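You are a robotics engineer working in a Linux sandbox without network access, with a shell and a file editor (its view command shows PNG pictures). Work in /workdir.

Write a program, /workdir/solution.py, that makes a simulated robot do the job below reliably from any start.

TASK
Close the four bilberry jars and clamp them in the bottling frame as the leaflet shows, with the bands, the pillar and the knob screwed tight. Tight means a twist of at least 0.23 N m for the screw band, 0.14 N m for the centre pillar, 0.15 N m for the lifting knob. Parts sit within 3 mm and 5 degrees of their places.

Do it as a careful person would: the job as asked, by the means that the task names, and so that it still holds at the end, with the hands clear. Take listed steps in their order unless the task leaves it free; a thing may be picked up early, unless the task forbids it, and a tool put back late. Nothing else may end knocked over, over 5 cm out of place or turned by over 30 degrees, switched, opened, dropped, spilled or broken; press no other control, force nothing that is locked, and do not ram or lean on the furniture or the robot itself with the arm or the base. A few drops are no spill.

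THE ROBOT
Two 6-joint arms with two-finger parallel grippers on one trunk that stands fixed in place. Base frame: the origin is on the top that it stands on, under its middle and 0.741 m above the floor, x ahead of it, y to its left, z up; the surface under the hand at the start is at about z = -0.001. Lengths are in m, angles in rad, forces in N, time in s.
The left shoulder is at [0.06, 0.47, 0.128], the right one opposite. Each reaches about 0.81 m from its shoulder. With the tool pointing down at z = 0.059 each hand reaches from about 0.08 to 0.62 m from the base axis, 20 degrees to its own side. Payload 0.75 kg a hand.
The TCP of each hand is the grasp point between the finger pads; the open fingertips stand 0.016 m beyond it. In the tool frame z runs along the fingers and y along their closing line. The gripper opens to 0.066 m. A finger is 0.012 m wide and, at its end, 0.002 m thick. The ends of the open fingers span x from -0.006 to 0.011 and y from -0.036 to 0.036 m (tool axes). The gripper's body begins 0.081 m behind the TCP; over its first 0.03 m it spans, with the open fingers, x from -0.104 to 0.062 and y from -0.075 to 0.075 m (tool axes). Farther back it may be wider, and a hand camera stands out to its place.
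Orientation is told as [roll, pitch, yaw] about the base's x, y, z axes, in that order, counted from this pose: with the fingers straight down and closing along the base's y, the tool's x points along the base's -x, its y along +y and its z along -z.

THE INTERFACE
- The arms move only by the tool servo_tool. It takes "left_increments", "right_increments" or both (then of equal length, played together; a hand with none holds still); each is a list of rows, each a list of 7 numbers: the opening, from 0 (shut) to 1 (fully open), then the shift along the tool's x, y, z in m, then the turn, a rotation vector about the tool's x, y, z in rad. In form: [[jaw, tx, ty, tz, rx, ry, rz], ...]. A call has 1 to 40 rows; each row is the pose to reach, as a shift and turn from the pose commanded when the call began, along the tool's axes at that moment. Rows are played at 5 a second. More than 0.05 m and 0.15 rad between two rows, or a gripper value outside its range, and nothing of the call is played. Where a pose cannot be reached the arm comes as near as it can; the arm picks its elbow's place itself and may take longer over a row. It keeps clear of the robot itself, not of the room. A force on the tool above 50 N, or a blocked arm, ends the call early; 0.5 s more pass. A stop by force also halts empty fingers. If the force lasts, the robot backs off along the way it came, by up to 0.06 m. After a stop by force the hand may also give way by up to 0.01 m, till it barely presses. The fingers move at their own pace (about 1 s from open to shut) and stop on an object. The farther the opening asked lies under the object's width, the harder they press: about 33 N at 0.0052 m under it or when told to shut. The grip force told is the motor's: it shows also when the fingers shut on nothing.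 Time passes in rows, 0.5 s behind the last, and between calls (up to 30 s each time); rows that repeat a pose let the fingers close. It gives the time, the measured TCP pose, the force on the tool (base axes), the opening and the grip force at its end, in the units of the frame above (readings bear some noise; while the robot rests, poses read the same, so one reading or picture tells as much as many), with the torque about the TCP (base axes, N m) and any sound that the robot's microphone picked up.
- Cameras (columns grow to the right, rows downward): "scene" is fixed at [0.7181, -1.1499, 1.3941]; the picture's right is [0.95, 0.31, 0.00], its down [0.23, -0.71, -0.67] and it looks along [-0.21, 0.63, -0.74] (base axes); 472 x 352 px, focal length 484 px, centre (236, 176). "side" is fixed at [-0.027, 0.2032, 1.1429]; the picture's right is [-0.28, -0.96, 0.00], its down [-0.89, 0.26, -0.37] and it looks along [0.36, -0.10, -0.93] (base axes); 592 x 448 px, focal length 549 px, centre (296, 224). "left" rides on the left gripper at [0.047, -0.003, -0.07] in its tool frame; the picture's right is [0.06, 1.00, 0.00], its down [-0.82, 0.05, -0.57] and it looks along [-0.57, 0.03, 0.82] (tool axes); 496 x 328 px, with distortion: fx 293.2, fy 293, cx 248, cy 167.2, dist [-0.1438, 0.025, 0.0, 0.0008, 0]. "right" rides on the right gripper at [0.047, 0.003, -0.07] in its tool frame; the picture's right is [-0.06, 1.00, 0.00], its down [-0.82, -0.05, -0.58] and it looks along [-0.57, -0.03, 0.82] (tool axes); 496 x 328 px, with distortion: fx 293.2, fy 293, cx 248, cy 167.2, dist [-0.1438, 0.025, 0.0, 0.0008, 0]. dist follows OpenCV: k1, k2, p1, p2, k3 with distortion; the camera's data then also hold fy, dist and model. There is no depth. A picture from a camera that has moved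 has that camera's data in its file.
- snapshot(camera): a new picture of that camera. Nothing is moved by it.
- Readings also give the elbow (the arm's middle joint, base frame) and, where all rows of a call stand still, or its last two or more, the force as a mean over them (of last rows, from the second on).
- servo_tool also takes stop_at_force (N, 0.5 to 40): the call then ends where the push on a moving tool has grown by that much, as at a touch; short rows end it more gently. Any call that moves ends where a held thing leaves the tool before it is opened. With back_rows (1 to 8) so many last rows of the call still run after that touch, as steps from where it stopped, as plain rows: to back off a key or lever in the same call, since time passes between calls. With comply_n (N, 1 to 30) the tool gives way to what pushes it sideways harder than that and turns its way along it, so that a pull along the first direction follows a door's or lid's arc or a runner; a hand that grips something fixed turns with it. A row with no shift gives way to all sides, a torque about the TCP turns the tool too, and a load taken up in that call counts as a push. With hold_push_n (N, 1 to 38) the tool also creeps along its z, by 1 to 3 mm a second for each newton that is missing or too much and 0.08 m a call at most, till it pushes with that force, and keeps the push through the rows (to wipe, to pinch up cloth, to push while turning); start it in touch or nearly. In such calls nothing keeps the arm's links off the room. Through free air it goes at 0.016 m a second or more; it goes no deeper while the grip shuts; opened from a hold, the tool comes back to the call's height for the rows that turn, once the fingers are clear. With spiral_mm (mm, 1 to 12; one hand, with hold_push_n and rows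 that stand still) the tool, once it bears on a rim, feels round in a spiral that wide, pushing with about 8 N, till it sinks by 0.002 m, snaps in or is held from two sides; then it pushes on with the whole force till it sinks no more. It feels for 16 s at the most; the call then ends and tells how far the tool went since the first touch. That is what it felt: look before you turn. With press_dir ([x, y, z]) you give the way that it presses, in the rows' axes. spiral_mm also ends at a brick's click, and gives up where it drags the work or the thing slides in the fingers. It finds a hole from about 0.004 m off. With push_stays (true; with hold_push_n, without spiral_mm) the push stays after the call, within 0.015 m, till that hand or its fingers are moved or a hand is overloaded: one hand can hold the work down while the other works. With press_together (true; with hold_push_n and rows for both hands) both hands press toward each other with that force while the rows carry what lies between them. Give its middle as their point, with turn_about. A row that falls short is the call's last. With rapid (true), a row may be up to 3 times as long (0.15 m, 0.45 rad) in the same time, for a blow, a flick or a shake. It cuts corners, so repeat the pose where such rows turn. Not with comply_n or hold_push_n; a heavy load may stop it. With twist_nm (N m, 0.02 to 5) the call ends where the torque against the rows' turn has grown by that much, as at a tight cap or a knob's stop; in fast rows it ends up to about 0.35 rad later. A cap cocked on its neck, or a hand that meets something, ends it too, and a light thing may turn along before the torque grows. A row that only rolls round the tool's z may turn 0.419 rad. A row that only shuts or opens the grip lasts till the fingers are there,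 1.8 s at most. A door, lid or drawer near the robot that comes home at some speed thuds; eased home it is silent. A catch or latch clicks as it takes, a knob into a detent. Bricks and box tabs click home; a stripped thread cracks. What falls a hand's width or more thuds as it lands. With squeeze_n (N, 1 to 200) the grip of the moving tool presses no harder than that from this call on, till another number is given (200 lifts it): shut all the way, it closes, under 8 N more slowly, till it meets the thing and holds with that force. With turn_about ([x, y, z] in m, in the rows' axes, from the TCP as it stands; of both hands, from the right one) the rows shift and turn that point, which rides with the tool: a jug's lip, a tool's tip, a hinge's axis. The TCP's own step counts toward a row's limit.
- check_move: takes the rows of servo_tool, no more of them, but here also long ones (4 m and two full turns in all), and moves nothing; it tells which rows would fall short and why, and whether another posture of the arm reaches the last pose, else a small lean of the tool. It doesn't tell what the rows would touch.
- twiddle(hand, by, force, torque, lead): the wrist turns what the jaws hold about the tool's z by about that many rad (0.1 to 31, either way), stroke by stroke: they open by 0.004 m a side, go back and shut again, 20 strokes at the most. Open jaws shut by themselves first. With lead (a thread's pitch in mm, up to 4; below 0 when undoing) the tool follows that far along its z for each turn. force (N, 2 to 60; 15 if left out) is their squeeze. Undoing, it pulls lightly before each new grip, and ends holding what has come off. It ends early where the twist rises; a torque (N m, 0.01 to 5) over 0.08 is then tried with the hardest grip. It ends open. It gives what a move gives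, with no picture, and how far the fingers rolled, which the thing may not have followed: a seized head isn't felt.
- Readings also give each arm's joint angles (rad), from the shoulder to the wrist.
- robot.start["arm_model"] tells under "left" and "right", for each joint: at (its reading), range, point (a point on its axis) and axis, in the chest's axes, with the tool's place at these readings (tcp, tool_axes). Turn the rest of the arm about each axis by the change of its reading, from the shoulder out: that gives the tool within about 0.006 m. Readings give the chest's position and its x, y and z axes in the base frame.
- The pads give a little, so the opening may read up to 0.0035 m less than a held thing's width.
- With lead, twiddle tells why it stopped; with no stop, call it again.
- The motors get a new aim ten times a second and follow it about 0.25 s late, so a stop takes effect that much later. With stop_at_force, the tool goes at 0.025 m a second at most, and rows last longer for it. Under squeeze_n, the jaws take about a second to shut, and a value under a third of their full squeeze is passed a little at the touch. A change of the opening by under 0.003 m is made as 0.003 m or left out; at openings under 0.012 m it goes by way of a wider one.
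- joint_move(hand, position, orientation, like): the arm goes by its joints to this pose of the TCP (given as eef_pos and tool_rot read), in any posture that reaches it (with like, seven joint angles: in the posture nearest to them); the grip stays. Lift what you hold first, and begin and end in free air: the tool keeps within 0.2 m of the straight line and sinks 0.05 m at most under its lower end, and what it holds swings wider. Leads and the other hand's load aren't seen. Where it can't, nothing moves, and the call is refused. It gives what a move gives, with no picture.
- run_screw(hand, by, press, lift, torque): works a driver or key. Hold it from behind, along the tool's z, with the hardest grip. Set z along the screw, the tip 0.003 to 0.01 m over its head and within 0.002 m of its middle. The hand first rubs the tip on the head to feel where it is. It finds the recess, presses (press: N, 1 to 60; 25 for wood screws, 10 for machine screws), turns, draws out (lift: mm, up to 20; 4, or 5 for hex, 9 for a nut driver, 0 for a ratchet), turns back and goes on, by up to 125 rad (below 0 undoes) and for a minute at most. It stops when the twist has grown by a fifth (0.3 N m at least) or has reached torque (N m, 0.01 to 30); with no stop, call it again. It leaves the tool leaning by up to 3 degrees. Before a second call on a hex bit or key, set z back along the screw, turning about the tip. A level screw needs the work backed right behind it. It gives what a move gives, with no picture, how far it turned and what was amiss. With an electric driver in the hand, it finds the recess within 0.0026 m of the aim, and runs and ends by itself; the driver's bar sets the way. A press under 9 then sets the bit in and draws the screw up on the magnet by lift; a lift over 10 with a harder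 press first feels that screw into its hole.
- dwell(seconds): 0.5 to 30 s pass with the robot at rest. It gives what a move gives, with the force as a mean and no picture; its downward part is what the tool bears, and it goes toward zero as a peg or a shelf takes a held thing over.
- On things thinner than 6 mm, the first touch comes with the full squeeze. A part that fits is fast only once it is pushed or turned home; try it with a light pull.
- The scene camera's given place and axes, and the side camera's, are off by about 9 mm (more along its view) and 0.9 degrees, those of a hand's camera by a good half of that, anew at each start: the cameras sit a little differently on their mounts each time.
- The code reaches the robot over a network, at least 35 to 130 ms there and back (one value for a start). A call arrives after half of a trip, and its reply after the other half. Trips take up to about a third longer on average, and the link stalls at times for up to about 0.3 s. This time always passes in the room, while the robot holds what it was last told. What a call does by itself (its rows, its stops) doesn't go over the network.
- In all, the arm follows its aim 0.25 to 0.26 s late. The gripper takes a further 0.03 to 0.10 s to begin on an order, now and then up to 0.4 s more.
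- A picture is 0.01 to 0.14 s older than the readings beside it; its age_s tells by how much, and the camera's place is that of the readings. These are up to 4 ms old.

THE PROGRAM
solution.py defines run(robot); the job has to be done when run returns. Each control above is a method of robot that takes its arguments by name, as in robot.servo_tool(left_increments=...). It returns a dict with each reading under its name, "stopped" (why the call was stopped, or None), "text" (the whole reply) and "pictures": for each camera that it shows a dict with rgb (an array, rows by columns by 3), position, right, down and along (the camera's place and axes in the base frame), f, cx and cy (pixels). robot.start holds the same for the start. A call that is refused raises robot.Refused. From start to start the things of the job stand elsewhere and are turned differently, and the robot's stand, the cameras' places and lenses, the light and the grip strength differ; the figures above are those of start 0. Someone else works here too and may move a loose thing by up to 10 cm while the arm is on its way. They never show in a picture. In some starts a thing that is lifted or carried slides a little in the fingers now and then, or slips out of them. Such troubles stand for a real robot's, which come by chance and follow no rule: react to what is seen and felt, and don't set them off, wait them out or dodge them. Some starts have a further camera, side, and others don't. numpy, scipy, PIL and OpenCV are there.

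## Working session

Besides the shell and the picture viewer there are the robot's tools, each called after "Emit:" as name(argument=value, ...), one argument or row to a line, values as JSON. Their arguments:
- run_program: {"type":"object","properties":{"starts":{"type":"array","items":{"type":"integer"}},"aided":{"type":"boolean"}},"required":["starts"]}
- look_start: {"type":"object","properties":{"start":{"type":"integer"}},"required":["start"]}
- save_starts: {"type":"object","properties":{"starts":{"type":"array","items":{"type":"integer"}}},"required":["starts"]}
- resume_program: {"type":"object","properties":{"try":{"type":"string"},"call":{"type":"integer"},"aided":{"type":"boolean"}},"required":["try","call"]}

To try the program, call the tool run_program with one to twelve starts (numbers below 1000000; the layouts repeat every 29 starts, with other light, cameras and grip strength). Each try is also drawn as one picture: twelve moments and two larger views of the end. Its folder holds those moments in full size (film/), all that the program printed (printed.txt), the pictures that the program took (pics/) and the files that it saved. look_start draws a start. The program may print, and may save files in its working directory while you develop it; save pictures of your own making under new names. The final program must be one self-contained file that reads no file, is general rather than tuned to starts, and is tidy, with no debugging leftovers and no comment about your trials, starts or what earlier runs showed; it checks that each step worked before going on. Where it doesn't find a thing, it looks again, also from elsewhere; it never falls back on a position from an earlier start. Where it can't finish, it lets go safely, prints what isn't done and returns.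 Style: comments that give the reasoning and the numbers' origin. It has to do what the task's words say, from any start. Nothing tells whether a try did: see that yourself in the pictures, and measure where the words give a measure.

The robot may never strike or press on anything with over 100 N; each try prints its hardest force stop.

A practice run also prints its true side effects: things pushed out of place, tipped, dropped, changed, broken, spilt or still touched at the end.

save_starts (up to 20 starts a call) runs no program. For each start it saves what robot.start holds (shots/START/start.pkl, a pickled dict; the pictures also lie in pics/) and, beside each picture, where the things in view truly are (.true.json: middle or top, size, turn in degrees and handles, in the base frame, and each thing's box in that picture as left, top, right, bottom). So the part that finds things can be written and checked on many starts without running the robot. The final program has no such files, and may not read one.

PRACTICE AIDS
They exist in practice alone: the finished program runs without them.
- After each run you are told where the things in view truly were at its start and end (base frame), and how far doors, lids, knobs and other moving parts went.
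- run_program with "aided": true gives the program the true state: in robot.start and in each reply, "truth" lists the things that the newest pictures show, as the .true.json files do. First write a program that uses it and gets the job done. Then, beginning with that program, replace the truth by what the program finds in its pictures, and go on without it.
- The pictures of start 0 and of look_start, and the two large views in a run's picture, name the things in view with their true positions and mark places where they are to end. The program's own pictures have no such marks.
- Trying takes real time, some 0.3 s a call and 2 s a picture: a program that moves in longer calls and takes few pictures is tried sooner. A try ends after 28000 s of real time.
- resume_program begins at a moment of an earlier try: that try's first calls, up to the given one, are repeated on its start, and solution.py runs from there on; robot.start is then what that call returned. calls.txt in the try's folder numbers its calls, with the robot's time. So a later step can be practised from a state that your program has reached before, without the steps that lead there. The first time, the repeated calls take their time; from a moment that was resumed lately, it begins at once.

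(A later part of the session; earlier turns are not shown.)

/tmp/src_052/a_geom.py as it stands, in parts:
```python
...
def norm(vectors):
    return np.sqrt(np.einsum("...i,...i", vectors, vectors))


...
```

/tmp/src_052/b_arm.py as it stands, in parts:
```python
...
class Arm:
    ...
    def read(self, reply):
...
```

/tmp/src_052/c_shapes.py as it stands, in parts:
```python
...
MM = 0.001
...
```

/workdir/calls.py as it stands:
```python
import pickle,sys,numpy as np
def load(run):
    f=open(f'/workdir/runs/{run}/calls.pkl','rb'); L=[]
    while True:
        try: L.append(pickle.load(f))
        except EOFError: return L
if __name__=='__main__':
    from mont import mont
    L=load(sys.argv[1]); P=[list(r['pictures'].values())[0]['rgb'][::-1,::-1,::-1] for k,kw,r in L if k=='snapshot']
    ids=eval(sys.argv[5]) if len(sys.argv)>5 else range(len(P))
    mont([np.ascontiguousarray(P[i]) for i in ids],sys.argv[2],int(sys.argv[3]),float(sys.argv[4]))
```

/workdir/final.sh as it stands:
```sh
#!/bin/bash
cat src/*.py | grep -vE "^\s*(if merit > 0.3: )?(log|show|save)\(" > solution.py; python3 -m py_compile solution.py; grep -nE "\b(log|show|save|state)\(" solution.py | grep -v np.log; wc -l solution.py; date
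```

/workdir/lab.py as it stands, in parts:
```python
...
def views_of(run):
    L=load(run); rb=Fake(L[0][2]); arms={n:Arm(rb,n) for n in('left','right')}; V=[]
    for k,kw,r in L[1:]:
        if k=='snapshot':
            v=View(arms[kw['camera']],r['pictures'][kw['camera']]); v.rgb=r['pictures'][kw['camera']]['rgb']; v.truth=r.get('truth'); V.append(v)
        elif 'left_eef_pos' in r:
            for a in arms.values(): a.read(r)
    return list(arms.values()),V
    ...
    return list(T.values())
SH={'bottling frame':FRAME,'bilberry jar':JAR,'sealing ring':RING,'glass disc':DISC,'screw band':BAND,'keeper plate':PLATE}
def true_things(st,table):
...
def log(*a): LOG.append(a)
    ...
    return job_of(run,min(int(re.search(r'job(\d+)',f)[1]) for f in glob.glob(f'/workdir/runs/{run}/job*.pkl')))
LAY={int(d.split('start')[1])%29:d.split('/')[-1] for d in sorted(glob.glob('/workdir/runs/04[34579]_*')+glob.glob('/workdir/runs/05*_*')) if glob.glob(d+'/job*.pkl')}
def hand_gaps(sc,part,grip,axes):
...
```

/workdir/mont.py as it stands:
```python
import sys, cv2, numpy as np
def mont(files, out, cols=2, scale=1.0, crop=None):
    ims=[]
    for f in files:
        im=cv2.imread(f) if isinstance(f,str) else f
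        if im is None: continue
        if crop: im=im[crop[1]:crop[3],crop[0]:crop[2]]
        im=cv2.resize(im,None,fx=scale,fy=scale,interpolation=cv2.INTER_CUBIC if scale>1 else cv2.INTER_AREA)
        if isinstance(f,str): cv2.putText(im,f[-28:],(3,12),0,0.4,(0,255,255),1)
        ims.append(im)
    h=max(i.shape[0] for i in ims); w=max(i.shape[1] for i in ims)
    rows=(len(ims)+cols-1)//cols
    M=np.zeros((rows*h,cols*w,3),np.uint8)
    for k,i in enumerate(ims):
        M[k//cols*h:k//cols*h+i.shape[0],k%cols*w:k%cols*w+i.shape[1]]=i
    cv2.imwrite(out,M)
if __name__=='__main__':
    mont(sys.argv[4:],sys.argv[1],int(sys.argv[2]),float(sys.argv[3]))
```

```bash
cd /workdir && d=runs/052_start239/seen; python3 mont.py /tmp/m1.png 2 0.7 $d/085.jpg $d/088.jpg $d/089.jpg $d/091.jpg; awk '$1>=760 && $1<=765' runs/052_start241/log.txt | cut -c1-220; grep -E "===== screw|pose|STIR|SCREWED|target|BINDS" runs/052_start239/log.txt | awk '$1>=540 && $1<=800' | cut -c1-120
```

```text
760     lower 6.181 0.4942 0
762   shut [ 0.18  0.26 -0.58] [-2.  2.  1.] 0.0214 33.2
763    [servo_tool] stopped in row 10 (left hand): the held thing left the tool | STOP
764     lower 9 46.15 17.38
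764 TROUBLE the centre pillar slid in the fingers
541   pose [-0.47 -0.02 -0.09] tilt [10.  3.] F [-4.  7.  2.] w 0.0449
541   pose [-0.47 -0.02 -0.09] tilt [10.  3.] F [-4.  7.  2.] w 0.0449
546 ===== screw band right lean 0 cost 0.08681 [ 151.16 -211.55   18.25] [271.24 -82.16  94.74]
560 SEE 103 target glass disc sup 0.75 seen 0.84 d [ 0.99 -1.16  1.44] [0. 0. 0.]
567   pose [-0.43 -0.08 11.98] tilt [7. 9.] F [-4. -8.  2.] w 0.0516
571   pose [0.15 0.28 5.87] tilt [10. 14.] F [-3. -7.  6.] w 0.0516
571   pose [0.15 0.28 5.87] tilt [10. 14.] F [-3. -7.  6.] w 0.0516
592   SCREWED screw band 12.89 0.3927 -1.664
596 ===== screw band right lean 0 cost 0.3734 [ 395.41 -279.46   18.25] [381.89 -66.42  95.28]
610 SEE 108 target glass disc sup 0.93 seen 0.79 d [ 0.8  -1.61  1.23] [0. 0. 0.]
616   pose [-0.18 -0.27  9.14] tilt [ 6. -1.] F [-5. -7. -1.] w 0.0513
620   pose [-0.75 -0.07  5.53] tilt [12.  6.] F [-2. -2.  4.] w 0.0513
620   pose [-0.75 -0.07  5.53] tilt [12.  6.] F [-2. -2.  4.] w 0.0513
641   SCREWED screw band 12.71 0.4974 -3.565
645 ===== screw band right lean 0 cost 0.6597 [ 291.97 -306.25   18.25] [255.52  27.62  94.85]
658 SEE 113 target glass disc sup 0.68 seen 0.86 d [ 2.47 -0.63  1.11] [0. 0. 0.]
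662   pose [ 0.1  -0.25 12.58] tilt [1. 2.] F [-4. -8.  2.] w 0.0513
663   pose [ 0.44 -0.17 12.38] tilt [ 0. -0.] F [-1. -0.  7.] w 0.0513
663   STIR 0.003
667   pose [0.77 0.42 5.58] tilt [ 6. 10.] F [2. 4. 7.] w 0.0513
667   pose [0.77 0.42 5.58] tilt [ 6. 10.] F [2. 4. 7.] w 0.0513
693   SCREWED screw band 12.89 0.4002 0.6548
697 ===== screw band right lean 0.2 cost 1.469 [ 622.13 -292.83   18.25] [134.   -34.    18.25]
716   pose [-0.34 -1.23  0.15] tilt [ 0. -2.] F [ -2. -10.   8.] w 0.0522
716   pose [-0.34 -1.23  0.15] tilt [ 0. -2.] F [ -2. -10.   8.] w 0.0522
720 ===== screw band left lean 0 cost 0.6628 [134.   -34.    18.25] [366.07  43.18  94.94]
734 SEE 120 target glass disc sup 0.85 seen 0.72 d [1.02 0.11 1.41] [0. 0. 0.]
740   pose [ 0.22 -0.06  8.7 ] tilt [7. 4.] F [-4.  5.  1.] w 0.0519
743   pose [-0.74  0.44  5.73] tilt [ 9. -3.] F [-6.  8.  1.] w 0.0519
743   pose [-0.74  0.44  5.73] tilt [ 9. -3.] F [-6.  8.  1.] w 0.0519
764   SCREWED screw band 12.82 0.42 -3.513
794   pose [-0.67 -0.43  4.34] tilt [ 1. -2.] F [-8. 12. -4.] w 0.0217
796   pose [-0.54 -0.55  4.25] tilt [3. 0.] F [-5.  6.  2.] w 0.0215
796   pose [-0.54 -0.55  4.25] tilt [3. 0.] F [-5.  6.  2.] w 0.0215
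```

View /tmp/m1.png

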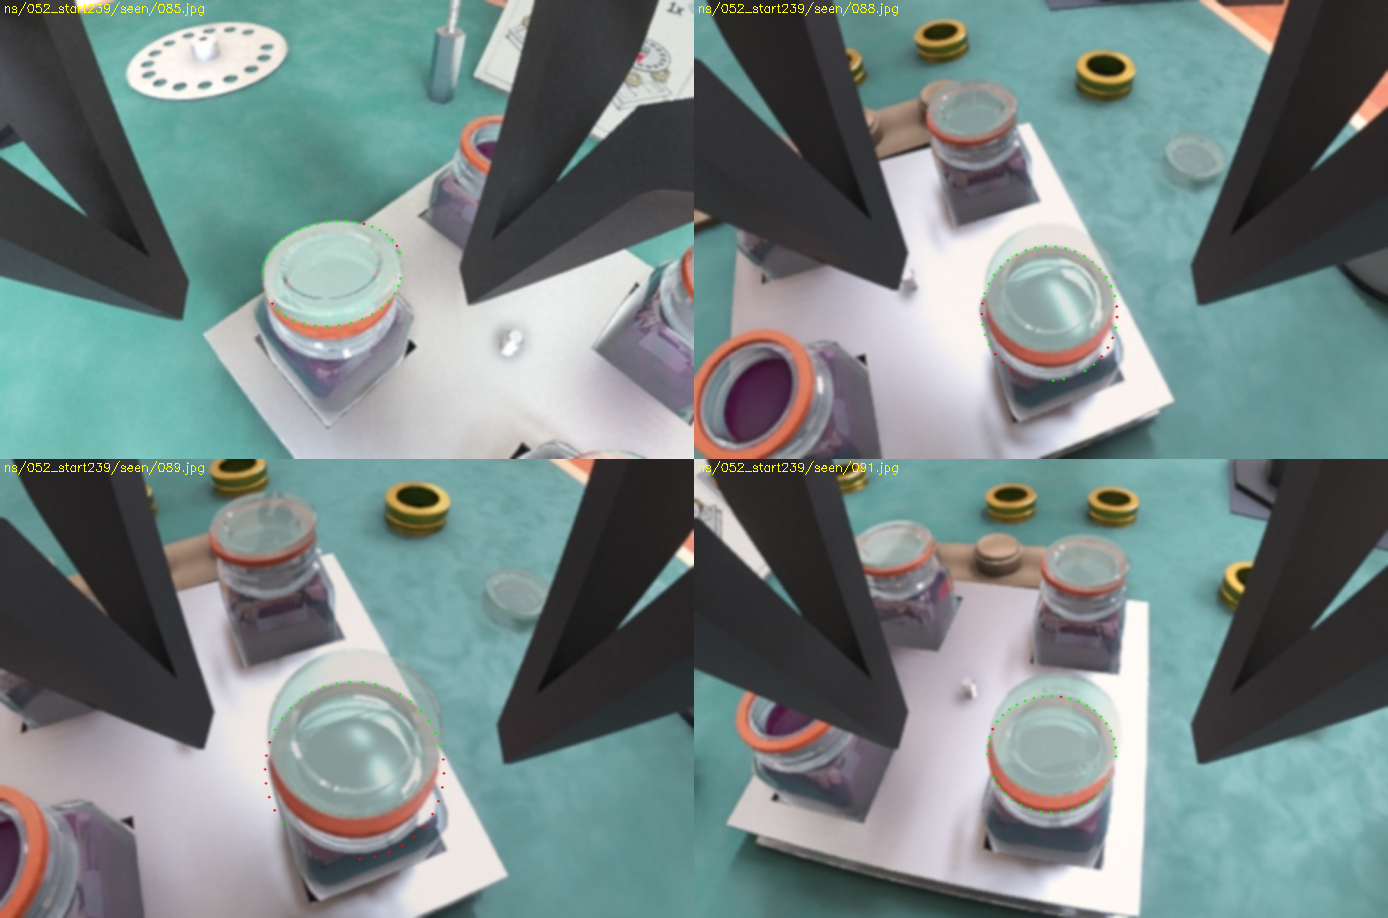

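```bash
cd /workdir && cat > /tmp/a.py <<'E'
from lab import *
import re
for d in sorted(glob.glob('runs/05*_*')):
    T=open(d+'/log.txt').read().split('\n'); W=[int(l.split()[0]) for l in T if 'WEDGED' in l]
    if not W: continue
    L=load(d[5:])
    for w in W:
        if w-3 in W: continue
        arm=L[w][1]['camera']; p=np.array(L[w-1][2][arm+'_eef_pos']); o=[]; c0=None
        for k in range(w-3,w+16):
            R=[t for t in L[k][2].get('truth') or [] if t['name']=='sealing ring']
            t=min(R,key=lambda t:norm(np.array(t['centre'])-p)); c=np.array(t['centre']); c0=c if c0 is None else c0
            s='%d,%d/%d'%(norm((c-c0)[:2])*1e3,(c-c0)[2]*1e3,min(t['tilt'],180-t['tilt']))
            if not o or o[-1].split(':')[1]!=s: o.append('%d:%s'%(k-w,s))
        print(d[5:].replace('start',''),w,sum(w<=x<w+12 for x in W),*o)
E
python3 - < /tmp/a.py; grep "SEE.* shed" runs/052_start23[236]/log.txt | awk '$8<.55' | cut -c6-110
```

```text
050_217 305 4 -3:0,0/0
050_217 348 4 -3:0,0/0
050_218 432 4 -3:0,0/0
050_226 326 1 -3:0,0/0 -1:0,-5/13 1:2,-5/12 2:8,-11/0
051_225 358 4 -3:0,0/0
051_227 459 1 -3:0,0/0 -1:0,-5/13 1:2,-5/13 2:1,-11/0
051_228 203 2 -3:0,0/1 -1:0,-8/13 0:0,-8/12 1:2,-8/10 2:12,0/8 4:2,-3/0 5:10,-8/14 9:13,-13/0
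052_232 354 4 -3:0,0/0
052_233 246 4 -3:0,0/0
052_236 323 4 -3:0,0/1 -2:0,-1/1 -1:12,-6/17 1:5,-8/14 2:11,-7/15 4:3,-8/12 5:10,-1/5 7:1,-8/12 8:12,0/6 10:2,-13/0
052_start232/log.txt:354 SEE 57 shed sealing ring sup 0.12 seen 0.96 d [-6.55 13.02  1.53] [2.44 4.44 0.0
052_start232/log.txt:357 SEE 58 shed sealing ring sup 0.12 seen 1.00 d [-4.46  9.59 -2.96] [-9.5   3.97  
052_start232/log.txt:360 SEE 59 shed sealing ring sup 0.13 seen 1.00 d [-4.86 10.04 -3.73] [ 5.57 -9.25 -
052_start232/log.txt:363 SEE 60 shed sealing ring sup 0.12 seen 1.00 d [-2.23  8.38 -3.39] [ 0.37 -3.87 -
052_start233/log.txt:246 SEE 37 shed sealing ring sup 0.12 seen 0.94 d [ -5.44 -10.43 -12.18] [-3.31 -7.7
052_start233/log.txt:249 SEE 38 shed sealing ring sup 0.12 seen 0.95 d [ -3.76 -10.39 -16.07] [ 3.34 -7.2
052_start233/log.txt:252 SEE 39 shed sealing ring sup 0.11 seen 0.96 d [ -4.02 -10.37  -4.91] [ 1.95  4.2
052_start233/log.txt:255 SEE 40 shed sealing ring sup 0.12 seen 0.95 d [ -3.46 -10.96 -17.49] [-1.96 -9.3
052_start236/log.txt:323 SEE 47 shed sealing ring sup 0.33 seen 0.97 d [-6.23  9.08 -2.97] [-3.01  5.8   
052_start236/log.txt:326 SEE 48 shed sealing ring sup 0.36 seen 0.95 d [-2.41  9.24 -5.89] [-25.77  -7.12
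```

```bash
cd /workdir && cat > /tmp/a.py <<'E'
from lab import *
import re
num=lambda s:[float(x) for x in re.findall(r'-?\d+\.?\d*',s)]
A=[]
for d in sorted(glob.glob('runs/049_*')+glob.glob('runs/05*_*')):
    T=open(d+'/log.txt').read().split('\n'); L=None
    for i,l in enumerate(T):
        if '=====' in l: cur=l
        if ' shut ' in l: sh=l; first=True
        if ' shed ' in l and first:
            first=False; lost=float(l.split('sup')[1].split()[0])<.2; s=num(sh.split('shut')[1]); A.append([lost,*s[:3],s[-2]*1e3,s[-1]])
            if lost:
                L=L or load(d[5:]); p=np.array(num(cur.split('[')[1]))*MM; o=[]; k0=int(sh.split()[0])
                for k in range(k0-1,int(l.split()[0])+1):
                    R=[t for t in L[k][2].get('truth') or [] if t['name']=='sealing ring']
                    t=min(R,key=lambda t:norm(np.array(t['centre'])-p)); c=np.array(t['centre'])
                    q='%d,%d/%d'%(norm((c-p)[:2])*1e3,(c-p)[2]*1e3,min(t['tilt'],180-t['tilt']))
                    if not o or o[-1].split(':')[1]!=q: o.append('%d:%s'%(k-k0,q))
                print(d[5:],'lean',cur.split('lean')[1].split()[0],sh.strip(),*o)
A=np.array(A); print(len(A)); print(np.percentile(A[A[:,0]==0],[0,10,50,90,100],axis=0))
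E
python3 - < /tmp/a.py
```

```text
049_start209 lean 0.1 300   shut [-0.55  0.14  3.22] [14. 12.  5.] 0.045 0.2 -1:4,0/0 0:33,6/88 1:21,-3/30
050_start217 lean 0 295   shut [-0.76 -0.48  2.95] [3. 3. 2.] 0.0456 0.1 -1:1,0/0 1:2,0/0
050_start217 lean 0 339   shut [-1.56  0.57  3.31] [-1. -2. -0.] 0.0452 0.7 -1:1,0/0 1:0,0/6
050_start218 lean 0.2 422   shut [-1.24 -0.65  1.77] [15. 14.  1.] 0.0451 0.6 -1:8,0/0 1:7,53/16 2:126,-1/31
051_start225 lean 0.05 348   shut [0.36 0.5  1.21] [ 2.  3. -0.] 0.045 0.1 -1:1,-1/0 1:0,-1/0
052_start232 lean 0 344   shut [0.2  0.12 1.48] [-3. -6. -2.] 0.0453 0 -1:2,0/0 1:3,0/0
052_start233 lean 0.05 235   shut [-0.8  -0.34 -1.68] [  3. -14.   7.] 0.0463 3.3 -1:6,-1/0 1:5,35/0 2:9,-1/21 3:9,-1/22
195
[[ 0.   -2.28 -1.98 -1.76 44.4   0.  ]
 [ 0.   -0.4  -1.23  1.98 44.6   0.  ]
 [ 0.    0.33 -0.17  2.84 45.    0.5 ]
 [ 0.    1.16  0.88  3.31 45.8   3.  ]
 [ 0.    2.11  1.97  3.77 46.9   5.  ]]
```

```bash
cd /workdir && ./final.sh; cat src/a_geom.py; sed -n '1,/^class Arm/p' src/b_arm.py; awk 'length>125{print FILENAME":"FNR": "length}' solution.py | wc -l; awk 'length>120' solution.py | wc -l
```

```text
2090 solution.py
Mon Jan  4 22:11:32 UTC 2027
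"""Closes four bilberry jars and clamps them in the bottling frame.

The leaflet's order is kept: jars, sealing rings, glass discs, screw bands, centre pillar,
keeper plate, lifting knob.

The arms' readings are off by degrees and the fits are about a millimetre wide, so the hand
cameras do the measuring:
  1. Both hands look over the table. Those pictures find the parts and the free room, and
     they calibrate each arm (joint offsets, sag, camera mount) and the table's height.
  2. Each part is looked at again from close by before it is taken, then in the fingers
     together with the frame before it is set in, and once more after it is let go.
Lengths are in m, angles in rad, forces in N.
"""
import copy
import functools
import itertools
from collections import namedtuple

import cv2
import numpy as np
from scipy import ndimage
from scipy.optimize import linear_sum_assignment, lsq_linear
from scipy.spatial.transform import Rotation


class Trouble(Exception):
    """A step did not work; the message says which and how."""


class Stuck(Exception):
    """The job cannot go on; the message says why."""


# ----------------------------------------------------------------------------------------
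# Geometry and kinematics
# ----------------------------------------------------------------------------------------

UP = np.array([0.0, 0.0, 1.0])
DOWN = np.diag([-1.0, 1.0, -1.0])  # the tool's axes at roll = pitch = yaw = 0


def rotation(vector):
    return Rotation.from_rotvec(np.reshape(vector, (-1, 3))).as_matrix().reshape(np.shape(vector) + (3,))


def rotation_vector(matrix):
    return Rotation.from_matrix(matrix).as_rotvec()


def about_z(angle):
    return (np.multiply.outer(np.cos(angle), [[1, 0, 0], [0, 1, 0], [0, 0, 0]]) + np.diag(UP)
            + np.multiply.outer(np.sin(angle), [[0, -1, 0], [1, 0, 0], [0, 0, 0]]))


def about_y(angle):
    return np.roll(about_z(angle), (-1, -1), (-2, -1))


def wrap(angle, period=2 * np.pi):
    return (angle + period / 2) % period - period / 2


def norm(vectors):
    return np.sqrt(np.einsum("...i,...i", vectors, vectors))


def unit(vectors):
    return vectors / np.maximum(norm(vectors), 1e-12)[..., None]


def bearing(vector):
    return np.arctan2(vector[..., 1], vector[..., 0])


def carried(offset):
    """Turns a shift and turn about one point into the same motion about a point `offset` away."""
    matrix = np.eye(6)
    matrix[:3, 3:] = np.cross(np.eye(3), offset).T
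    return matrix


def tool_axes(yaw, lean=0.0):
    """Fingers down, closing line level; with lean > 0 they point ahead, along the yaw."""
    return about_z(yaw) @ about_y(-lean) @ DOWN


def yaw_of(axes):
    return np.arctan2(-axes[..., 0, 1], axes[..., 1, 1])


def tilt_of(axes):
    """How far a tool's or a part's z is from plumb."""
    return np.arccos(np.minimum(abs(axes[..., 2, 2]), 1))


def lean_of(axes):
    return -np.arcsin(axes[..., 2, 0])


def ahead_of(axes):
    """The level direction in which a hand's camera looks."""
    return about_z(yaw_of(axes))[..., 0]


class Links:
    """One arm's kinematics, in angles of its own that are alike for both arms: waist,
    shoulder (0 upright), elbow (0 straight), forearm roll, wrist pitch, wrist roll."""

    REAL = [0, 1, 3, 4, 5, 6]  # the third of the seven readings belongs to no joint

    def __init__(self, model, chest):
        points = np.array(model["point"])[self.REAL] + chest
        self.shoulder, elbow, wrist = points[1], points[2], points[4]
        upper, fore = elbow - self.shoulder, wrist - elbow
        hand = np.array(model["tcp"]) + chest - wrist
        self.lengths = norm(np.array([upper, fore, hand]))
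        axes = np.array(model["axis"])[self.REAL]
        self.signs = np.sign([axes[0, 2], 1, 1, axes[3] @ fore, 1, axes[5] @ hand])
        # The upper arm is cranked: it is not upright when the shoulder reads zero.
        crank = np.arctan2(upper @ np.cross(axes[1], UP), upper[2]) - model["at"][1]
        self.zero = np.array([0, crank, -crank, 0, 0, 0])
        self.low, self.high = np.sort([self.angles(end) for end in np.transpose(model["range"])], 0)

    def angles(self, readings):
        return np.array(readings)[self.REAL] * self.signs + self.zero

    def chain(self, angles):
        """The elbow, the wrist, the TCP, the tool's axes and the six joints' axes."""
        a = np.moveaxis(np.asarray(angles), -1, 0)
        waist = about_z(a[0])
        fore = waist @ about_y(a[1] + a[2])
        rolled = fore @ about_z(a[3])
        tool = rolled @ about_y(a[4]) @ about_z(a[5])
        elbow = self.shoulder + self.lengths[0] * (waist @ about_y(a[1]))[..., 2]
        wrist = elbow + self.lengths[1] * fore[..., 2]
        tcp = wrist + self.lengths[2] * tool[..., 2]
        axes = [waist[..., 2], waist[..., 1], waist[..., 1], fore[..., 2], rolled[..., 1], tool[..., 2]]
        return elbow, wrist, tcp, tool, np.stack(axes, -2)

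    def pose(self, angles):
        return self.chain(angles)[2:4]

    def jacobian(self, angles):
        """Shift of the TCP and turn of the tool (rows) for each joint (columns)."""
        elbow, wrist, tcp, _, axes = self.chain(angles)
        pivots = np.array([self.shoulder, self.shoulder, elbow, wrist, wrist, wrist])
        return np.vstack([np.cross(axes, tcp - pivots).T, axes.T])

    def levers(self, angles):
        """Gravity's lever at each joint, the weight taken to sit in the gripper's body."""
        elbow, wrist, tcp, _, axes = self.chain(angles)
        pivots = np.array([self.shoulder, self.shoulder, elbow, wrist, wrist, wrist])
        return -np.cross(axes, (wrist + tcp) / 2 - pivots)[:, 2]

    def solve(self, tcp, axes):
        """The elbow-up angles for poses; out of reach, the elbow comes out straight."""
        upper, fore, hand = self.lengths
        wrist = tcp - hand * axes[..., 2] - self.shoulder
        waist = bearing(wrist)
        elbow = np.arccos(np.clip((norm(wrist) ** 2 - upper**2 - fore**2) / (2 * upper * fore), -1, 1))
        shoulder = np.arctan2(norm(wrist[..., :2]), wrist[..., 2]) - np.arctan2(
            fore * np.sin(elbow), upper + fore * np.cos(elbow))
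        rest = np.swapaxes(about_z(waist) @ about_y(shoulder + elbow), -1, -2) @ axes
        return np.stack([waist, shoulder, elbow, np.arctan2(rest[..., 1, 2], rest[..., 0, 2]),
                         np.arccos(np.clip(rest[..., 2, 2], -1, 1)),
                         np.arctan2(rest[..., 2, 1], -rest[..., 2, 0])], -1)


# ----------------------------------------------------------------------------------------
# Moving an arm
# ----------------------------------------------------------------------------------------

OPEN = 0.066  # the gripper's full opening
TIP = 0.016  # the fingertips stand this far beyond the TCP
SHOULDER, ROLL = np.eye(6)[[1, 5]]
STIFFNESS = 250  # of the shoulder, in N m for each rad


def gap_to_trunk(points):
    """The trunk is a tube, 5 cm thick, that leans back by 17 degrees from 9 cm over the origin."""
    return norm(np.cross(points - 0.09 * UP, about_y(-0.3)[:, 2])) - 0.025


class Lag:
    """How far a joint's command has to lie beyond the angle at which it is to rest.

    Gravity pulls each joint below its command and friction holds it back against the way it
    last went; at the stretched shoulder the two ways lie 0.045 rad (25 mm) apart. The first
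    guesses below are this kind of arm's; a Kalman filter for each joint rescales them from
    every free move and keeps a drifting rest, which also takes up a load's weight.
    """

    SAG = np.array([0, -0.057, -0.016, 0, 0, 0])  # rad per m of gravity's lever
    PLAY = np.array([0.003, 0.009, 0.008, 0.003, 0.006, 0.003])  # half of friction's band
    PLAY_PER_LEVER = np.array([0, 0.026, 0, 0, 0, 0])
    SCATTER = 0.004  # of the place where a joint comes to rest

    def __init__(self):
        self.state = np.tile([0.0, 1.0, 1.0], (6, 1))  # rest, factor of SAG, factor of PLAY
        self.spread = np.tile(np.diag([0.002**2, 0.3**2, 0.4**2]), (6, 1, 1))

    def terms(self, levers, way):
        play = self.PLAY + self.PLAY_PER_LEVER * abs(levers)
        return np.stack([np.ones(6), self.SAG * levers, way * play], 1)

    def expected(self, levers, way):
        return (self.terms(levers, way) * self.state).sum(1)

    def loosen(self, by):
        self.spread[:, 0, 0] += np.square(by)

    def learn(self, levers, way, lag, moved):
        self.loosen((self.SAG != 0) * min(0.0005 + 0.01 * abs(moved).max(), 0.002) + 0.0002)
        terms = self.terms(levers, way)
        for j in np.flatnonzero((abs(way) > 0.99) & (moved * way > 0.002)):
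            pull = self.spread[j] @ terms[j]
            gain = pull / (terms[j] @ pull + self.SCATTER**2)
            self.state[j] += gain * np.clip(lag[j] - terms[j] @ self.state[j], -0.015, 0.015)
            self.spread[j] -= np.outer(gain, pull)


class Arm:
2
14
```

```bash
cd /workdir && cat src/c_shapes.py; sed -n '1,/^class View/p' src/d_view.py; cat src/e_calib.py; cat > /tmp/u.py <<'E'
import ast,collections,re
s=open('solution.py').read(); t=ast.parse(s); load=collections.Counter()
for n in ast.walk(t):
    if isinstance(n,ast.Name) and isinstance(n.ctx,ast.Load): load[n.id]+=1
    if isinstance(n,ast.Attribute) and isinstance(n.ctx,ast.Load): load[n.attr]+=1
for n in ast.walk(t):
    names=[]
    if isinstance(n,(ast.FunctionDef,ast.ClassDef)): names=[n.name]
    if isinstance(n,(ast.Import,ast.ImportFrom)): names=[a.asname or a.name for a in n.names]
    if isinstance(n,ast.Name) and isinstance(n.ctx,ast.Store): names=[n.id]
    if isinstance(n,ast.Attribute) and isinstance(n.ctx,ast.Store): names=[n.attr]
    for x in names:
        if not load[x] and not x.startswith('_'): print('unused',x,n.lineno)
    if isinstance(n,ast.FunctionDef):
        L={m.id for m in ast.walk(n) if isinstance(m,ast.Name) and isinstance(m.ctx,ast.Load)}
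        for x in {m.id for m in ast.walk(n) if isinstance(m,ast.Name) and isinstance(m.ctx,ast.Store)}|{a.arg for a in n.args.args}:
            if x not in L and x not in('_','self'): print('local',n.name,x)
E
python3 /tmp/u.py
```

```text
# ----------------------------------------------------------------------------------------
# The parts' shapes
# ----------------------------------------------------------------------------------------

MM = 0.001
NEAR, FAR, WHOLE = 1, -1, 0  # the half of a rim that shows as an edge, seen from the camera


def circle(radius, count=40):
    """Points of an outline (mm) and their outward normals."""
    normals = about_z(np.arange(count) * 2 * np.pi / count)[:, :2, 0]
    return radius * normals, normals


def flats(half, length, count, sides=4, middle=(0, 0)):
    """The same for the straight stretches of a regular polygon."""
    turns = about_z(np.arange(sides) * 2 * np.pi / sides)[:, None, :2]
    points = half * turns[..., 0] + np.linspace(-0.5, 0.5, count)[:, None] * length * turns[..., 1]
    return points.reshape(-1, 2) + middle, np.repeat(turns[:, 0, :, 0], count, 0)


def rounded_square(half, corner):
    points, normals = circle(corner)
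    return points + (half - corner) * np.sign(normals.round(6)), normals


class Shape:
    """A kind of part, told in mm from the middle of its top face.

    `rims` are (outline, depth under the top, visible half); `walls` are (outline, from depth,
    to depth) and give the two upright edges of the silhouette. As an obstacle it is a prism
    of this `width` and `height` with rounded corners; its upper end lies `above` the top.
    """

    def __init__(self, name, width, height, rims=(), walls=(), sides=0, corner=None, above=0):
        self.name, self.rims, self.walls, self.sides = name, rims, walls, sides
        self.width, self.height, self.above = width * MM, height * MM, above * MM
        self.corner, self.kind = corner * MM if corner else self.width / 2, self

    def edges(self, eye):
        """Points on the edges that show from `eye`, and the edges' directions there."""
        points, tangents = [], []
        for (outline, normals), depth, half in self.rims:
            facing = (unit(eye[:2] / MM - outline) * normals).sum(1)
            shown = (facing * half > 0.1) | (half == WHOLE)
            points.append(np.column_stack([outline, np.full(len(outline), -depth)])[shown])
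            tangents.append(np.cross(UP, np.pad(normals, [(0, 0), (0, 1)]))[shown])
        for (outline, _), upper, lower in self.walls:
            if norm(eye[:2] / MM) > 1.3 * norm(outline).max():
                aside = wrap(bearing(eye[:2] / MM - outline) - bearing(eye))
                for corner in outline[[aside.argmin(), aside.argmax()]]:
                    depths = np.arange(upper + 2, lower - 1, 4)
                    points.append(np.column_stack([np.tile(corner, (len(depths), 1)), -depths]))
                    tangents.append(np.tile(UP, (len(depths), 1)))
        return np.vstack(points) * MM, np.vstack(tangents)


class Toppled(Shape):
    """A `kind` of part that lies on its side, with its upper end toward y. It is told from above
    the point on its axis that is `middle` from that end. Its edges are the joint outline of its
    `neck` and `body`, and that of a `mark` on it; each is spanned by some (outline, depth)."""

    def __init__(self, kind, middle, neck, body, mark=()):
        super().__init__(kind.name, max(kind.width, kind.height) / MM, kind.width / MM, sides=2)
        top, axes = np.array([0, middle * MM, -kind.width / 2]), rotation([-np.pi / 2, 0, 0]) @ about_z(np.pi / 2)
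        self.kind, self.standing = kind, (top, axes)
        self.pieces = [top + MM * np.vstack([np.insert(outline, 2, -depth, 1) for (outline, _), depth in piece]) @ axes.T
                       for piece in (neck, body, mark) if piece]

    def edges(self, eye):
        def flat(points):
            return np.float32((points - eye)[:, :2] / (points - eye)[:, 2:])

        hulls, found = [piece[cv2.convexHull(flat(piece), returnPoints=False)[:, 0]] for piece in self.pieces], []
        for k, hull in enumerate(hulls):
            sides = np.roll(hull, -1, 0) - hull
            starts = np.cumsum([0, *norm(sides)])
            along = np.arange(MM, starts[-1], (2 if k else 1) * MM)  # the neck tells the ends apart, and counts double
            side = np.searchsorted(starts, along) - 1
            points = hull[side] + (along - starts[side])[:, None] * unit(sides)[side]
            shown = [k == 2 or cv2.pointPolygonTest(flat(hulls[1 - k]), point, False) < 0 for point in flat(points)]
            found.append((points[shown], unit(sides)[side][shown]))
        return np.concatenate(found, 1)


# The sizes are read off close pictures of the parts.
POCKETS = [(x, y) for x in (-56, 56) for y in (-56, 56)]
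FRAME = Shape("bottling frame", 200, 32, sides=4, corner=2,
              rims=[(flats(100, 190, 32), 0, WHOLE), (flats(100, 170, 8), 28, NEAR)]
              + [(flats(26.6, 46, 8, middle=pocket), 0.3, WHOLE) for pocket in POCKETS])
JAR = Shape("jar", 52, 81, sides=4, corner=11.5,
            rims=[(circle(16.8), 0.5, WHOLE), (circle(22.3), 4, FAR), (circle(16.6), 11.7, FAR),
                  (circle(24.3), 16.4, NEAR), (flats(26, 26, 8), 79, NEAR), (flats(22.8, 30, 8), 76.3, NEAR),
                  (flats(25.8, 28, 6), 26, FAR)],
            walls=[(rounded_square(26, 11.5), 28, 76), (rounded_square(22.7, 6.5), 28, 76)])
MOUTH = Shape("jar", 52, 81, rims=JAR.rims[:4])
RING = Shape("sealing ring", 47, 4,
             rims=[(circle(23.25), 0, FAR), (circle(23.15), 3.4, NEAR), (circle(19.35), 0.2, WHOLE)])
DISC = Shape("glass disc", 46, 12, rims=[(circle(22.8), 0.4, FAR), (circle(22.65), 5.3, NEAR)])
BAND = Shape("screw band", 53, 20, rims=[(circle(25.4), 0.2, FAR), (circle(17.55), 0, WHOLE)],
             walls=[(circle(25.75), 0, 20)])
HEXAGON = flats(11.1, 12.8, 2, 6)
PILLAR = Shape("centre pillar", 22, 62, sides=6, above=33,
               rims=[(flats(11.1, 8, 4, 6), 0, WHOLE), (flats(11.1, 8, 4, 6), 62, NEAR), (circle(3.3, 12), -33, FAR)],
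               walls=[(HEXAGON, 0, 62), (circle(3.5), -30, -2)])
PLATE = Shape("keeper plate", 176, 22, above=-18,
              rims=[(circle(13.8), 0.3, WHOLE), (circle(4.1, 16), 0, WHOLE), (circle(87.7, 80), 19, WHOLE)])
KNOB = Shape("lifting knob", 38, 25,
             rims=[(circle(18.8), 0.7, FAR), (circle(18.5), 15.4, NEAR), (circle(17.8), 0, NEAR)],
             walls=[(circle(19), 1, 16)])
# The parts that are tall enough to stay on their sides after a fall.
TOPPLED = {
    JAR: Toppled(JAR, 44, [(circle(19.3), 1), (circle(23), 5), (circle(23), 17)],
                 [(circle(22.3), 17), (rounded_square(26, 11.5), 26), (rounded_square(26, 11.5), 77),
                  (rounded_square(22.5, 8), 80.5)]),
    PILLAR: Toppled(PILLAR, 28, [(circle(3.1), -33), (circle(3.1), -1.5)], [(HEXAGON, -1.5), (HEXAGON, 62)],
                    [(flats(-11.1, 12.8, 2, 1), depth) for depth in (-1.5, 62)]),  # the upper flat shines
    KNOB: Toppled(KNOB, 7, [(circle(11.5), 14), (circle(11.5), 25)],
                  [(circle(17.6), -1.8), (circle(19.4), 2), (circle(19.4), 10), (circle(18.2), 14.4)])}
SPOT = Shape("seat", 1, 1)  # the middle of a pocket or of the frame, level with the frame's top
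RACK = Shape("ring rack", 96, 12)  # the stretch of the rack's board round one peg
ARM_BASE = [Shape("base plate", 212, 20, corner=2), Shape("waist", 186, 165)]
TRUNK_FOOT = Shape("trunk's foot", 106, 80)


class Thing:
    """A part with its pose: the middle of its top face, and its axes."""

    def __init__(self, shape, top, axes=np.eye(3)):
        self.shape, self.top, self.axes = shape, np.array(top, float), axes

    def moved(self, twist):
        return Thing(self.shape, self.top + twist[:3], rotation(twist[3:]) @ self.axes)

    def at(self, points):
        return self.top + np.asarray(points) @ self.axes.T

    @property
    def foot(self):
        return self.at([0, 0, -self.shape.height])

    @property
    def askew(self):
        """Whether it leans by more than a fit errs (3 degrees)."""
        return tilt_of(self.axes) > 0.052

    def inside(self, other):
        """Another thing as told from this one."""
        return Thing(other.shape, (other.top - self.top) @ self.axes, self.axes.T @ other.axes)

    def outside(self, other):
        """The reverse of `inside`."""
        return Thing(other.shape, self.at(other.top), self.axes @ other.axes)

    def become(self, other):
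        self.top, self.axes = other.top, other.axes

    def gap(self, points):
        """How far points lie beside it, seen from above."""
        straight = self.shape.width / 2 - self.shape.corner
        x, y = np.moveaxis(abs((points - self.top)[..., :2] @ self.axes[:2, :2]) - straight, -1, 0)
        return np.hypot(np.maximum(x, 0), np.maximum(y, 0)) + np.minimum(np.maximum(x, y), 0) - self.shape.corner

    def hides(self, points, eye, margin=MM):
        """Whether the lines of sight to these points pass through it."""
        sight, offset = eye - points, (self.top - points)[..., :2]
        heights = self.top[2] + np.array([-self.shape.height, self.shape.above])
        first, last = (np.clip((z - points[..., 2]) / sight[..., 2], 0, 1) for z in heights)
        nearest = np.clip((offset * sight[..., :2]).sum(-1) / (norm(sight[..., :2]) ** 2 + 1e-9), first, last)
        return (last > first) & (self.gap(points + nearest[..., None] * sight) < margin)


# ----------------------------------------------------------------------------------------
# Measuring in a picture
# ----------------------------------------------------------------------------------------

# The corners of a finger's outline as its camera sees it: tool axes, y from the pad outward.
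FINGER = np.array([[15, 15.4, -15], [9, 0.3, 16.8], [-1, -0.1, 15.9], [-18.1, 4.75, -30]]) * MM
EDGE_NOISE = 0.3  # pixels


def sample(image, pixels):
    """The image at fractional pixels, which come as an array of rows."""
    return cv2.remap(image, np.ascontiguousarray(pixels, np.float32), None, cv2.INTER_LINEAR,
                     borderMode=cv2.BORDER_REPLICATE)


class Fingers:
    """The two fingers as a shape that can be looked for, to tell where the camera sits."""

    def __init__(self, width):
        self.outlines = np.array([(FINGER + [0, width / 2, 0]) * [1, side, 1] for side in (1, -1)])

    def edges(self, _eye):
        sides = np.diff(self.outlines, axis=1)[:, :, None]
        points = self.outlines[:, :-1, None] + np.linspace(0.12, 0.88, 12)[:, None] * sides
        return points.reshape(-1, 3), unit(np.broadcast_to(sides, points.shape).reshape(-1, 3))


class View:
# ----------------------------------------------------------------------------------------
# Calibrating the arms
# ----------------------------------------------------------------------------------------


class Calibration:
    """Adjusts the arms' errors, the table's height and the places of things that were seen
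    from several poses, until all sightings agree (a bundle adjustment)."""

    # How large each unknown is expected to be. The tool is told to be off by 2 to 6 degrees
    # in all, a hand camera by about 5 mm and half a degree, the table by up to 1 cm.
    ARM = np.array([0.02, 0.01, 0.01, 0.05, 0.035, 0.035] + [0.004] * 3 + [0.008] * 3 + [0.007] * 6)
    WOBBLE = np.array([0.0003] * 3 + [0.001] * 3)
    TABLE = 0.01

    def __init__(self, arms):
        self.arms, self.table = arms, 0.0
        self.evidence = []  # pairs of a sighting and the thing that it shows; None for fingers

    def add_fingers(self, view):
        sighting = Sighting(view, Thing(Fingers(view.width), view.tcp, view.tool), self.ARM[12:])
        if sighting.support > 0.6:
            self.evidence.append((sighting, None))

    def solve(self, patiences=(30, 10, 3, 1, 1)):
        views = list(dict.fromkeys(sighting.view for sighting, _ in self.evidence))
        things = list(dict.fromkeys(thing for _, thing in self.evidence if thing))
        sizes = [[self.TABLE]] + [self.ARM] * len(self.arms) + [self.WOBBLE] * len(views)
        sizes += [[0.05, 0.05, 0, 0, 0, 0.1 * bool(thing.shape.sides)] for thing in things]
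        scale = np.concatenate(sizes)
        slots = dict(zip([self, *self.arms, *views, *things],
                         np.split(np.arange(len(scale)), np.cumsum([len(size) for size in sizes]))))
        for patience in patiences:
            state = np.concatenate([[self.table], *(arm.errors for arm in self.arms),
                                    *(view.wobble for view in views), np.zeros(6 * len(things))]) / (scale + 1e-12)
            stiffness = np.ones(len(scale))
            for view in views:  # a view that fits badly may stray, and so pulls little
                stiffness[slots[view]] = 1 / (1 + (state[slots[view]] ** 2).sum() / (30 * patience))
            matrix, pull = np.diag(stiffness), stiffness * state
            for sighting, thing in self.evidence:
                used, motions = self.motions(sighting.view, thing, slots)
                shown = thing or Thing(None, sighting.view.tcp, sighting.view.tool)
                misses, slopes, weights = sighting.equations(shown, patience)
                slopes = slopes @ motions * scale[used]
                matrix[np.ix_(used, used)] += (slopes.T * weights) @ slopes
                pull[used] += (slopes.T * weights) @ misses
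            step = -np.linalg.solve(matrix, pull) * scale
            self.table += step[0]
            for arm in self.arms:
                arm.errors = arm.errors + step[slots[arm]]
            for view in views:
                view.wobble = view.wobble + step[slots[view]]
                view.update()
            for thing in things:
                moved = thing.moved(step[slots[thing]])
                thing.top, thing.axes = moved.top + step[0] * UP, moved.axes

    def motions(self, view, thing, slots):
        """The unknowns that bear on a sighting, and how each moves the thing against the camera."""
        top = thing.top if thing else view.tcp
        mount = -carried(top - view.eye) @ np.kron(np.eye(2), view.tool)
        if not thing:
            return slots[view.arm][12:], mount
        tool, foot = -carried(top - view.tcp), -carried(top - view.arm.links.shoulder)
        joints = tool @ view.arm.links.jacobian(view.angles)
        return (np.concatenate([slots[self], slots[view.arm], slots[view], slots[thing]]),
                np.hstack([np.eye(6)[:, 2:3], joints, foot, mount, tool, np.eye(6)]))


unused run 2078
local edges _eye
```

```bash
cd /workdir && awk 'length>120{print FNR": "$0}' solution.py; tail -8 runs/052_start243/calls.txt | cut -c1-250; ls runs/052_start243/pics | tail -4; ls runs/052_start243/pics | wc -l; du -sh runs; df -h /workdir | tail -1
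```

```text
346:         return self.follow(self.angles + changes, False, lag - self.lag.expected(self.links.levers(self.angles), self.way),
551:         self.pieces = [top + MM * np.vstack([np.insert(outline, 2, -depth, 1) for (outline, _), depth in piece]) @ axes.T
914: GRID = np.stack(np.meshgrid(np.arange(-0.25, 0.85, CELL), np.arange(-0.85, 0.95, CELL), [0.0], indexing="ij"), -1)[:, :, 0]
958:             KNOB: ramp(level - red - ground + table_red, -0.15, -0.45) * grey * (1 - self.table) * ramp(blue, 0.35, 0.2),
978:     return np.any([view.shows(points) & (sample(cv2.erode(view.colours.table, np.ones((3, 3))), view.project(points)) > 0.5)
986:     return ndimage.binary_erosion(cv2.fillConvexPoly(np.zeros(bare.shape, np.uint8), cv2.convexHull(cells), 1), iterations=5)
1210:         guesses = [(guess, 0.2) for seat in seats if any(seat.gap(place) < 0.03 for place in lost) for guess in ways_to_lie(seat)]
1220:         found = [(*self.confirm(guess, views), colour) for guess, colour in guesses if colour > 0.15 and self.vacant(guess)]
1229:                 elif (merit or self.frame.gap(thing.top) > 0) and all(thing.gap(hint) > 0 for hint in self.hints[shape]):
1236:         return next((stack for stack in stacks if stack and norm(part.top - self.seat(stack, part.shape).top) < 0.009), None)
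1550:         way = [(arm.within_reach(*pose, 0.55), pose[1]) for pair in itertools.pairwise(stops) for pose in arm.arc(*pair)]
1898:         arm.go([(arm.within_reach(arm.tcp + rise * MM * UP, axes), arm.axes) for rise in (1, 3, 6, 9, 12, 18, 26, 36, 50)])
1910:         spread = np.array([0.002, 0.0005, 0.003, 0.08, 0.12, 0] if flat else [0.002, 0.0005, 0.002, 0.005, swing, 0.005])
1932:                     scene.move_frame(Thing(FRAME, scene.frame.top + (seen.thing.top - guess.top) * [1, 1, 0], scene.frame.axes))
1111 2227.3 s servo_tool
1112 2228.3 s servo_tool
1113 2229.3 s servo_tool
1114 2230.7 s servo_tool
1115 2231.9 s servo_tool
1116 2233.1 s servo_tool
1117 2234.0 s joint_move
1118 2239.6 s servo_tool
970_left.json
970_left.png
978_left.json
978_left.png
246
15G	runs
/dev/vda        252G   19G   64G  23% /
```

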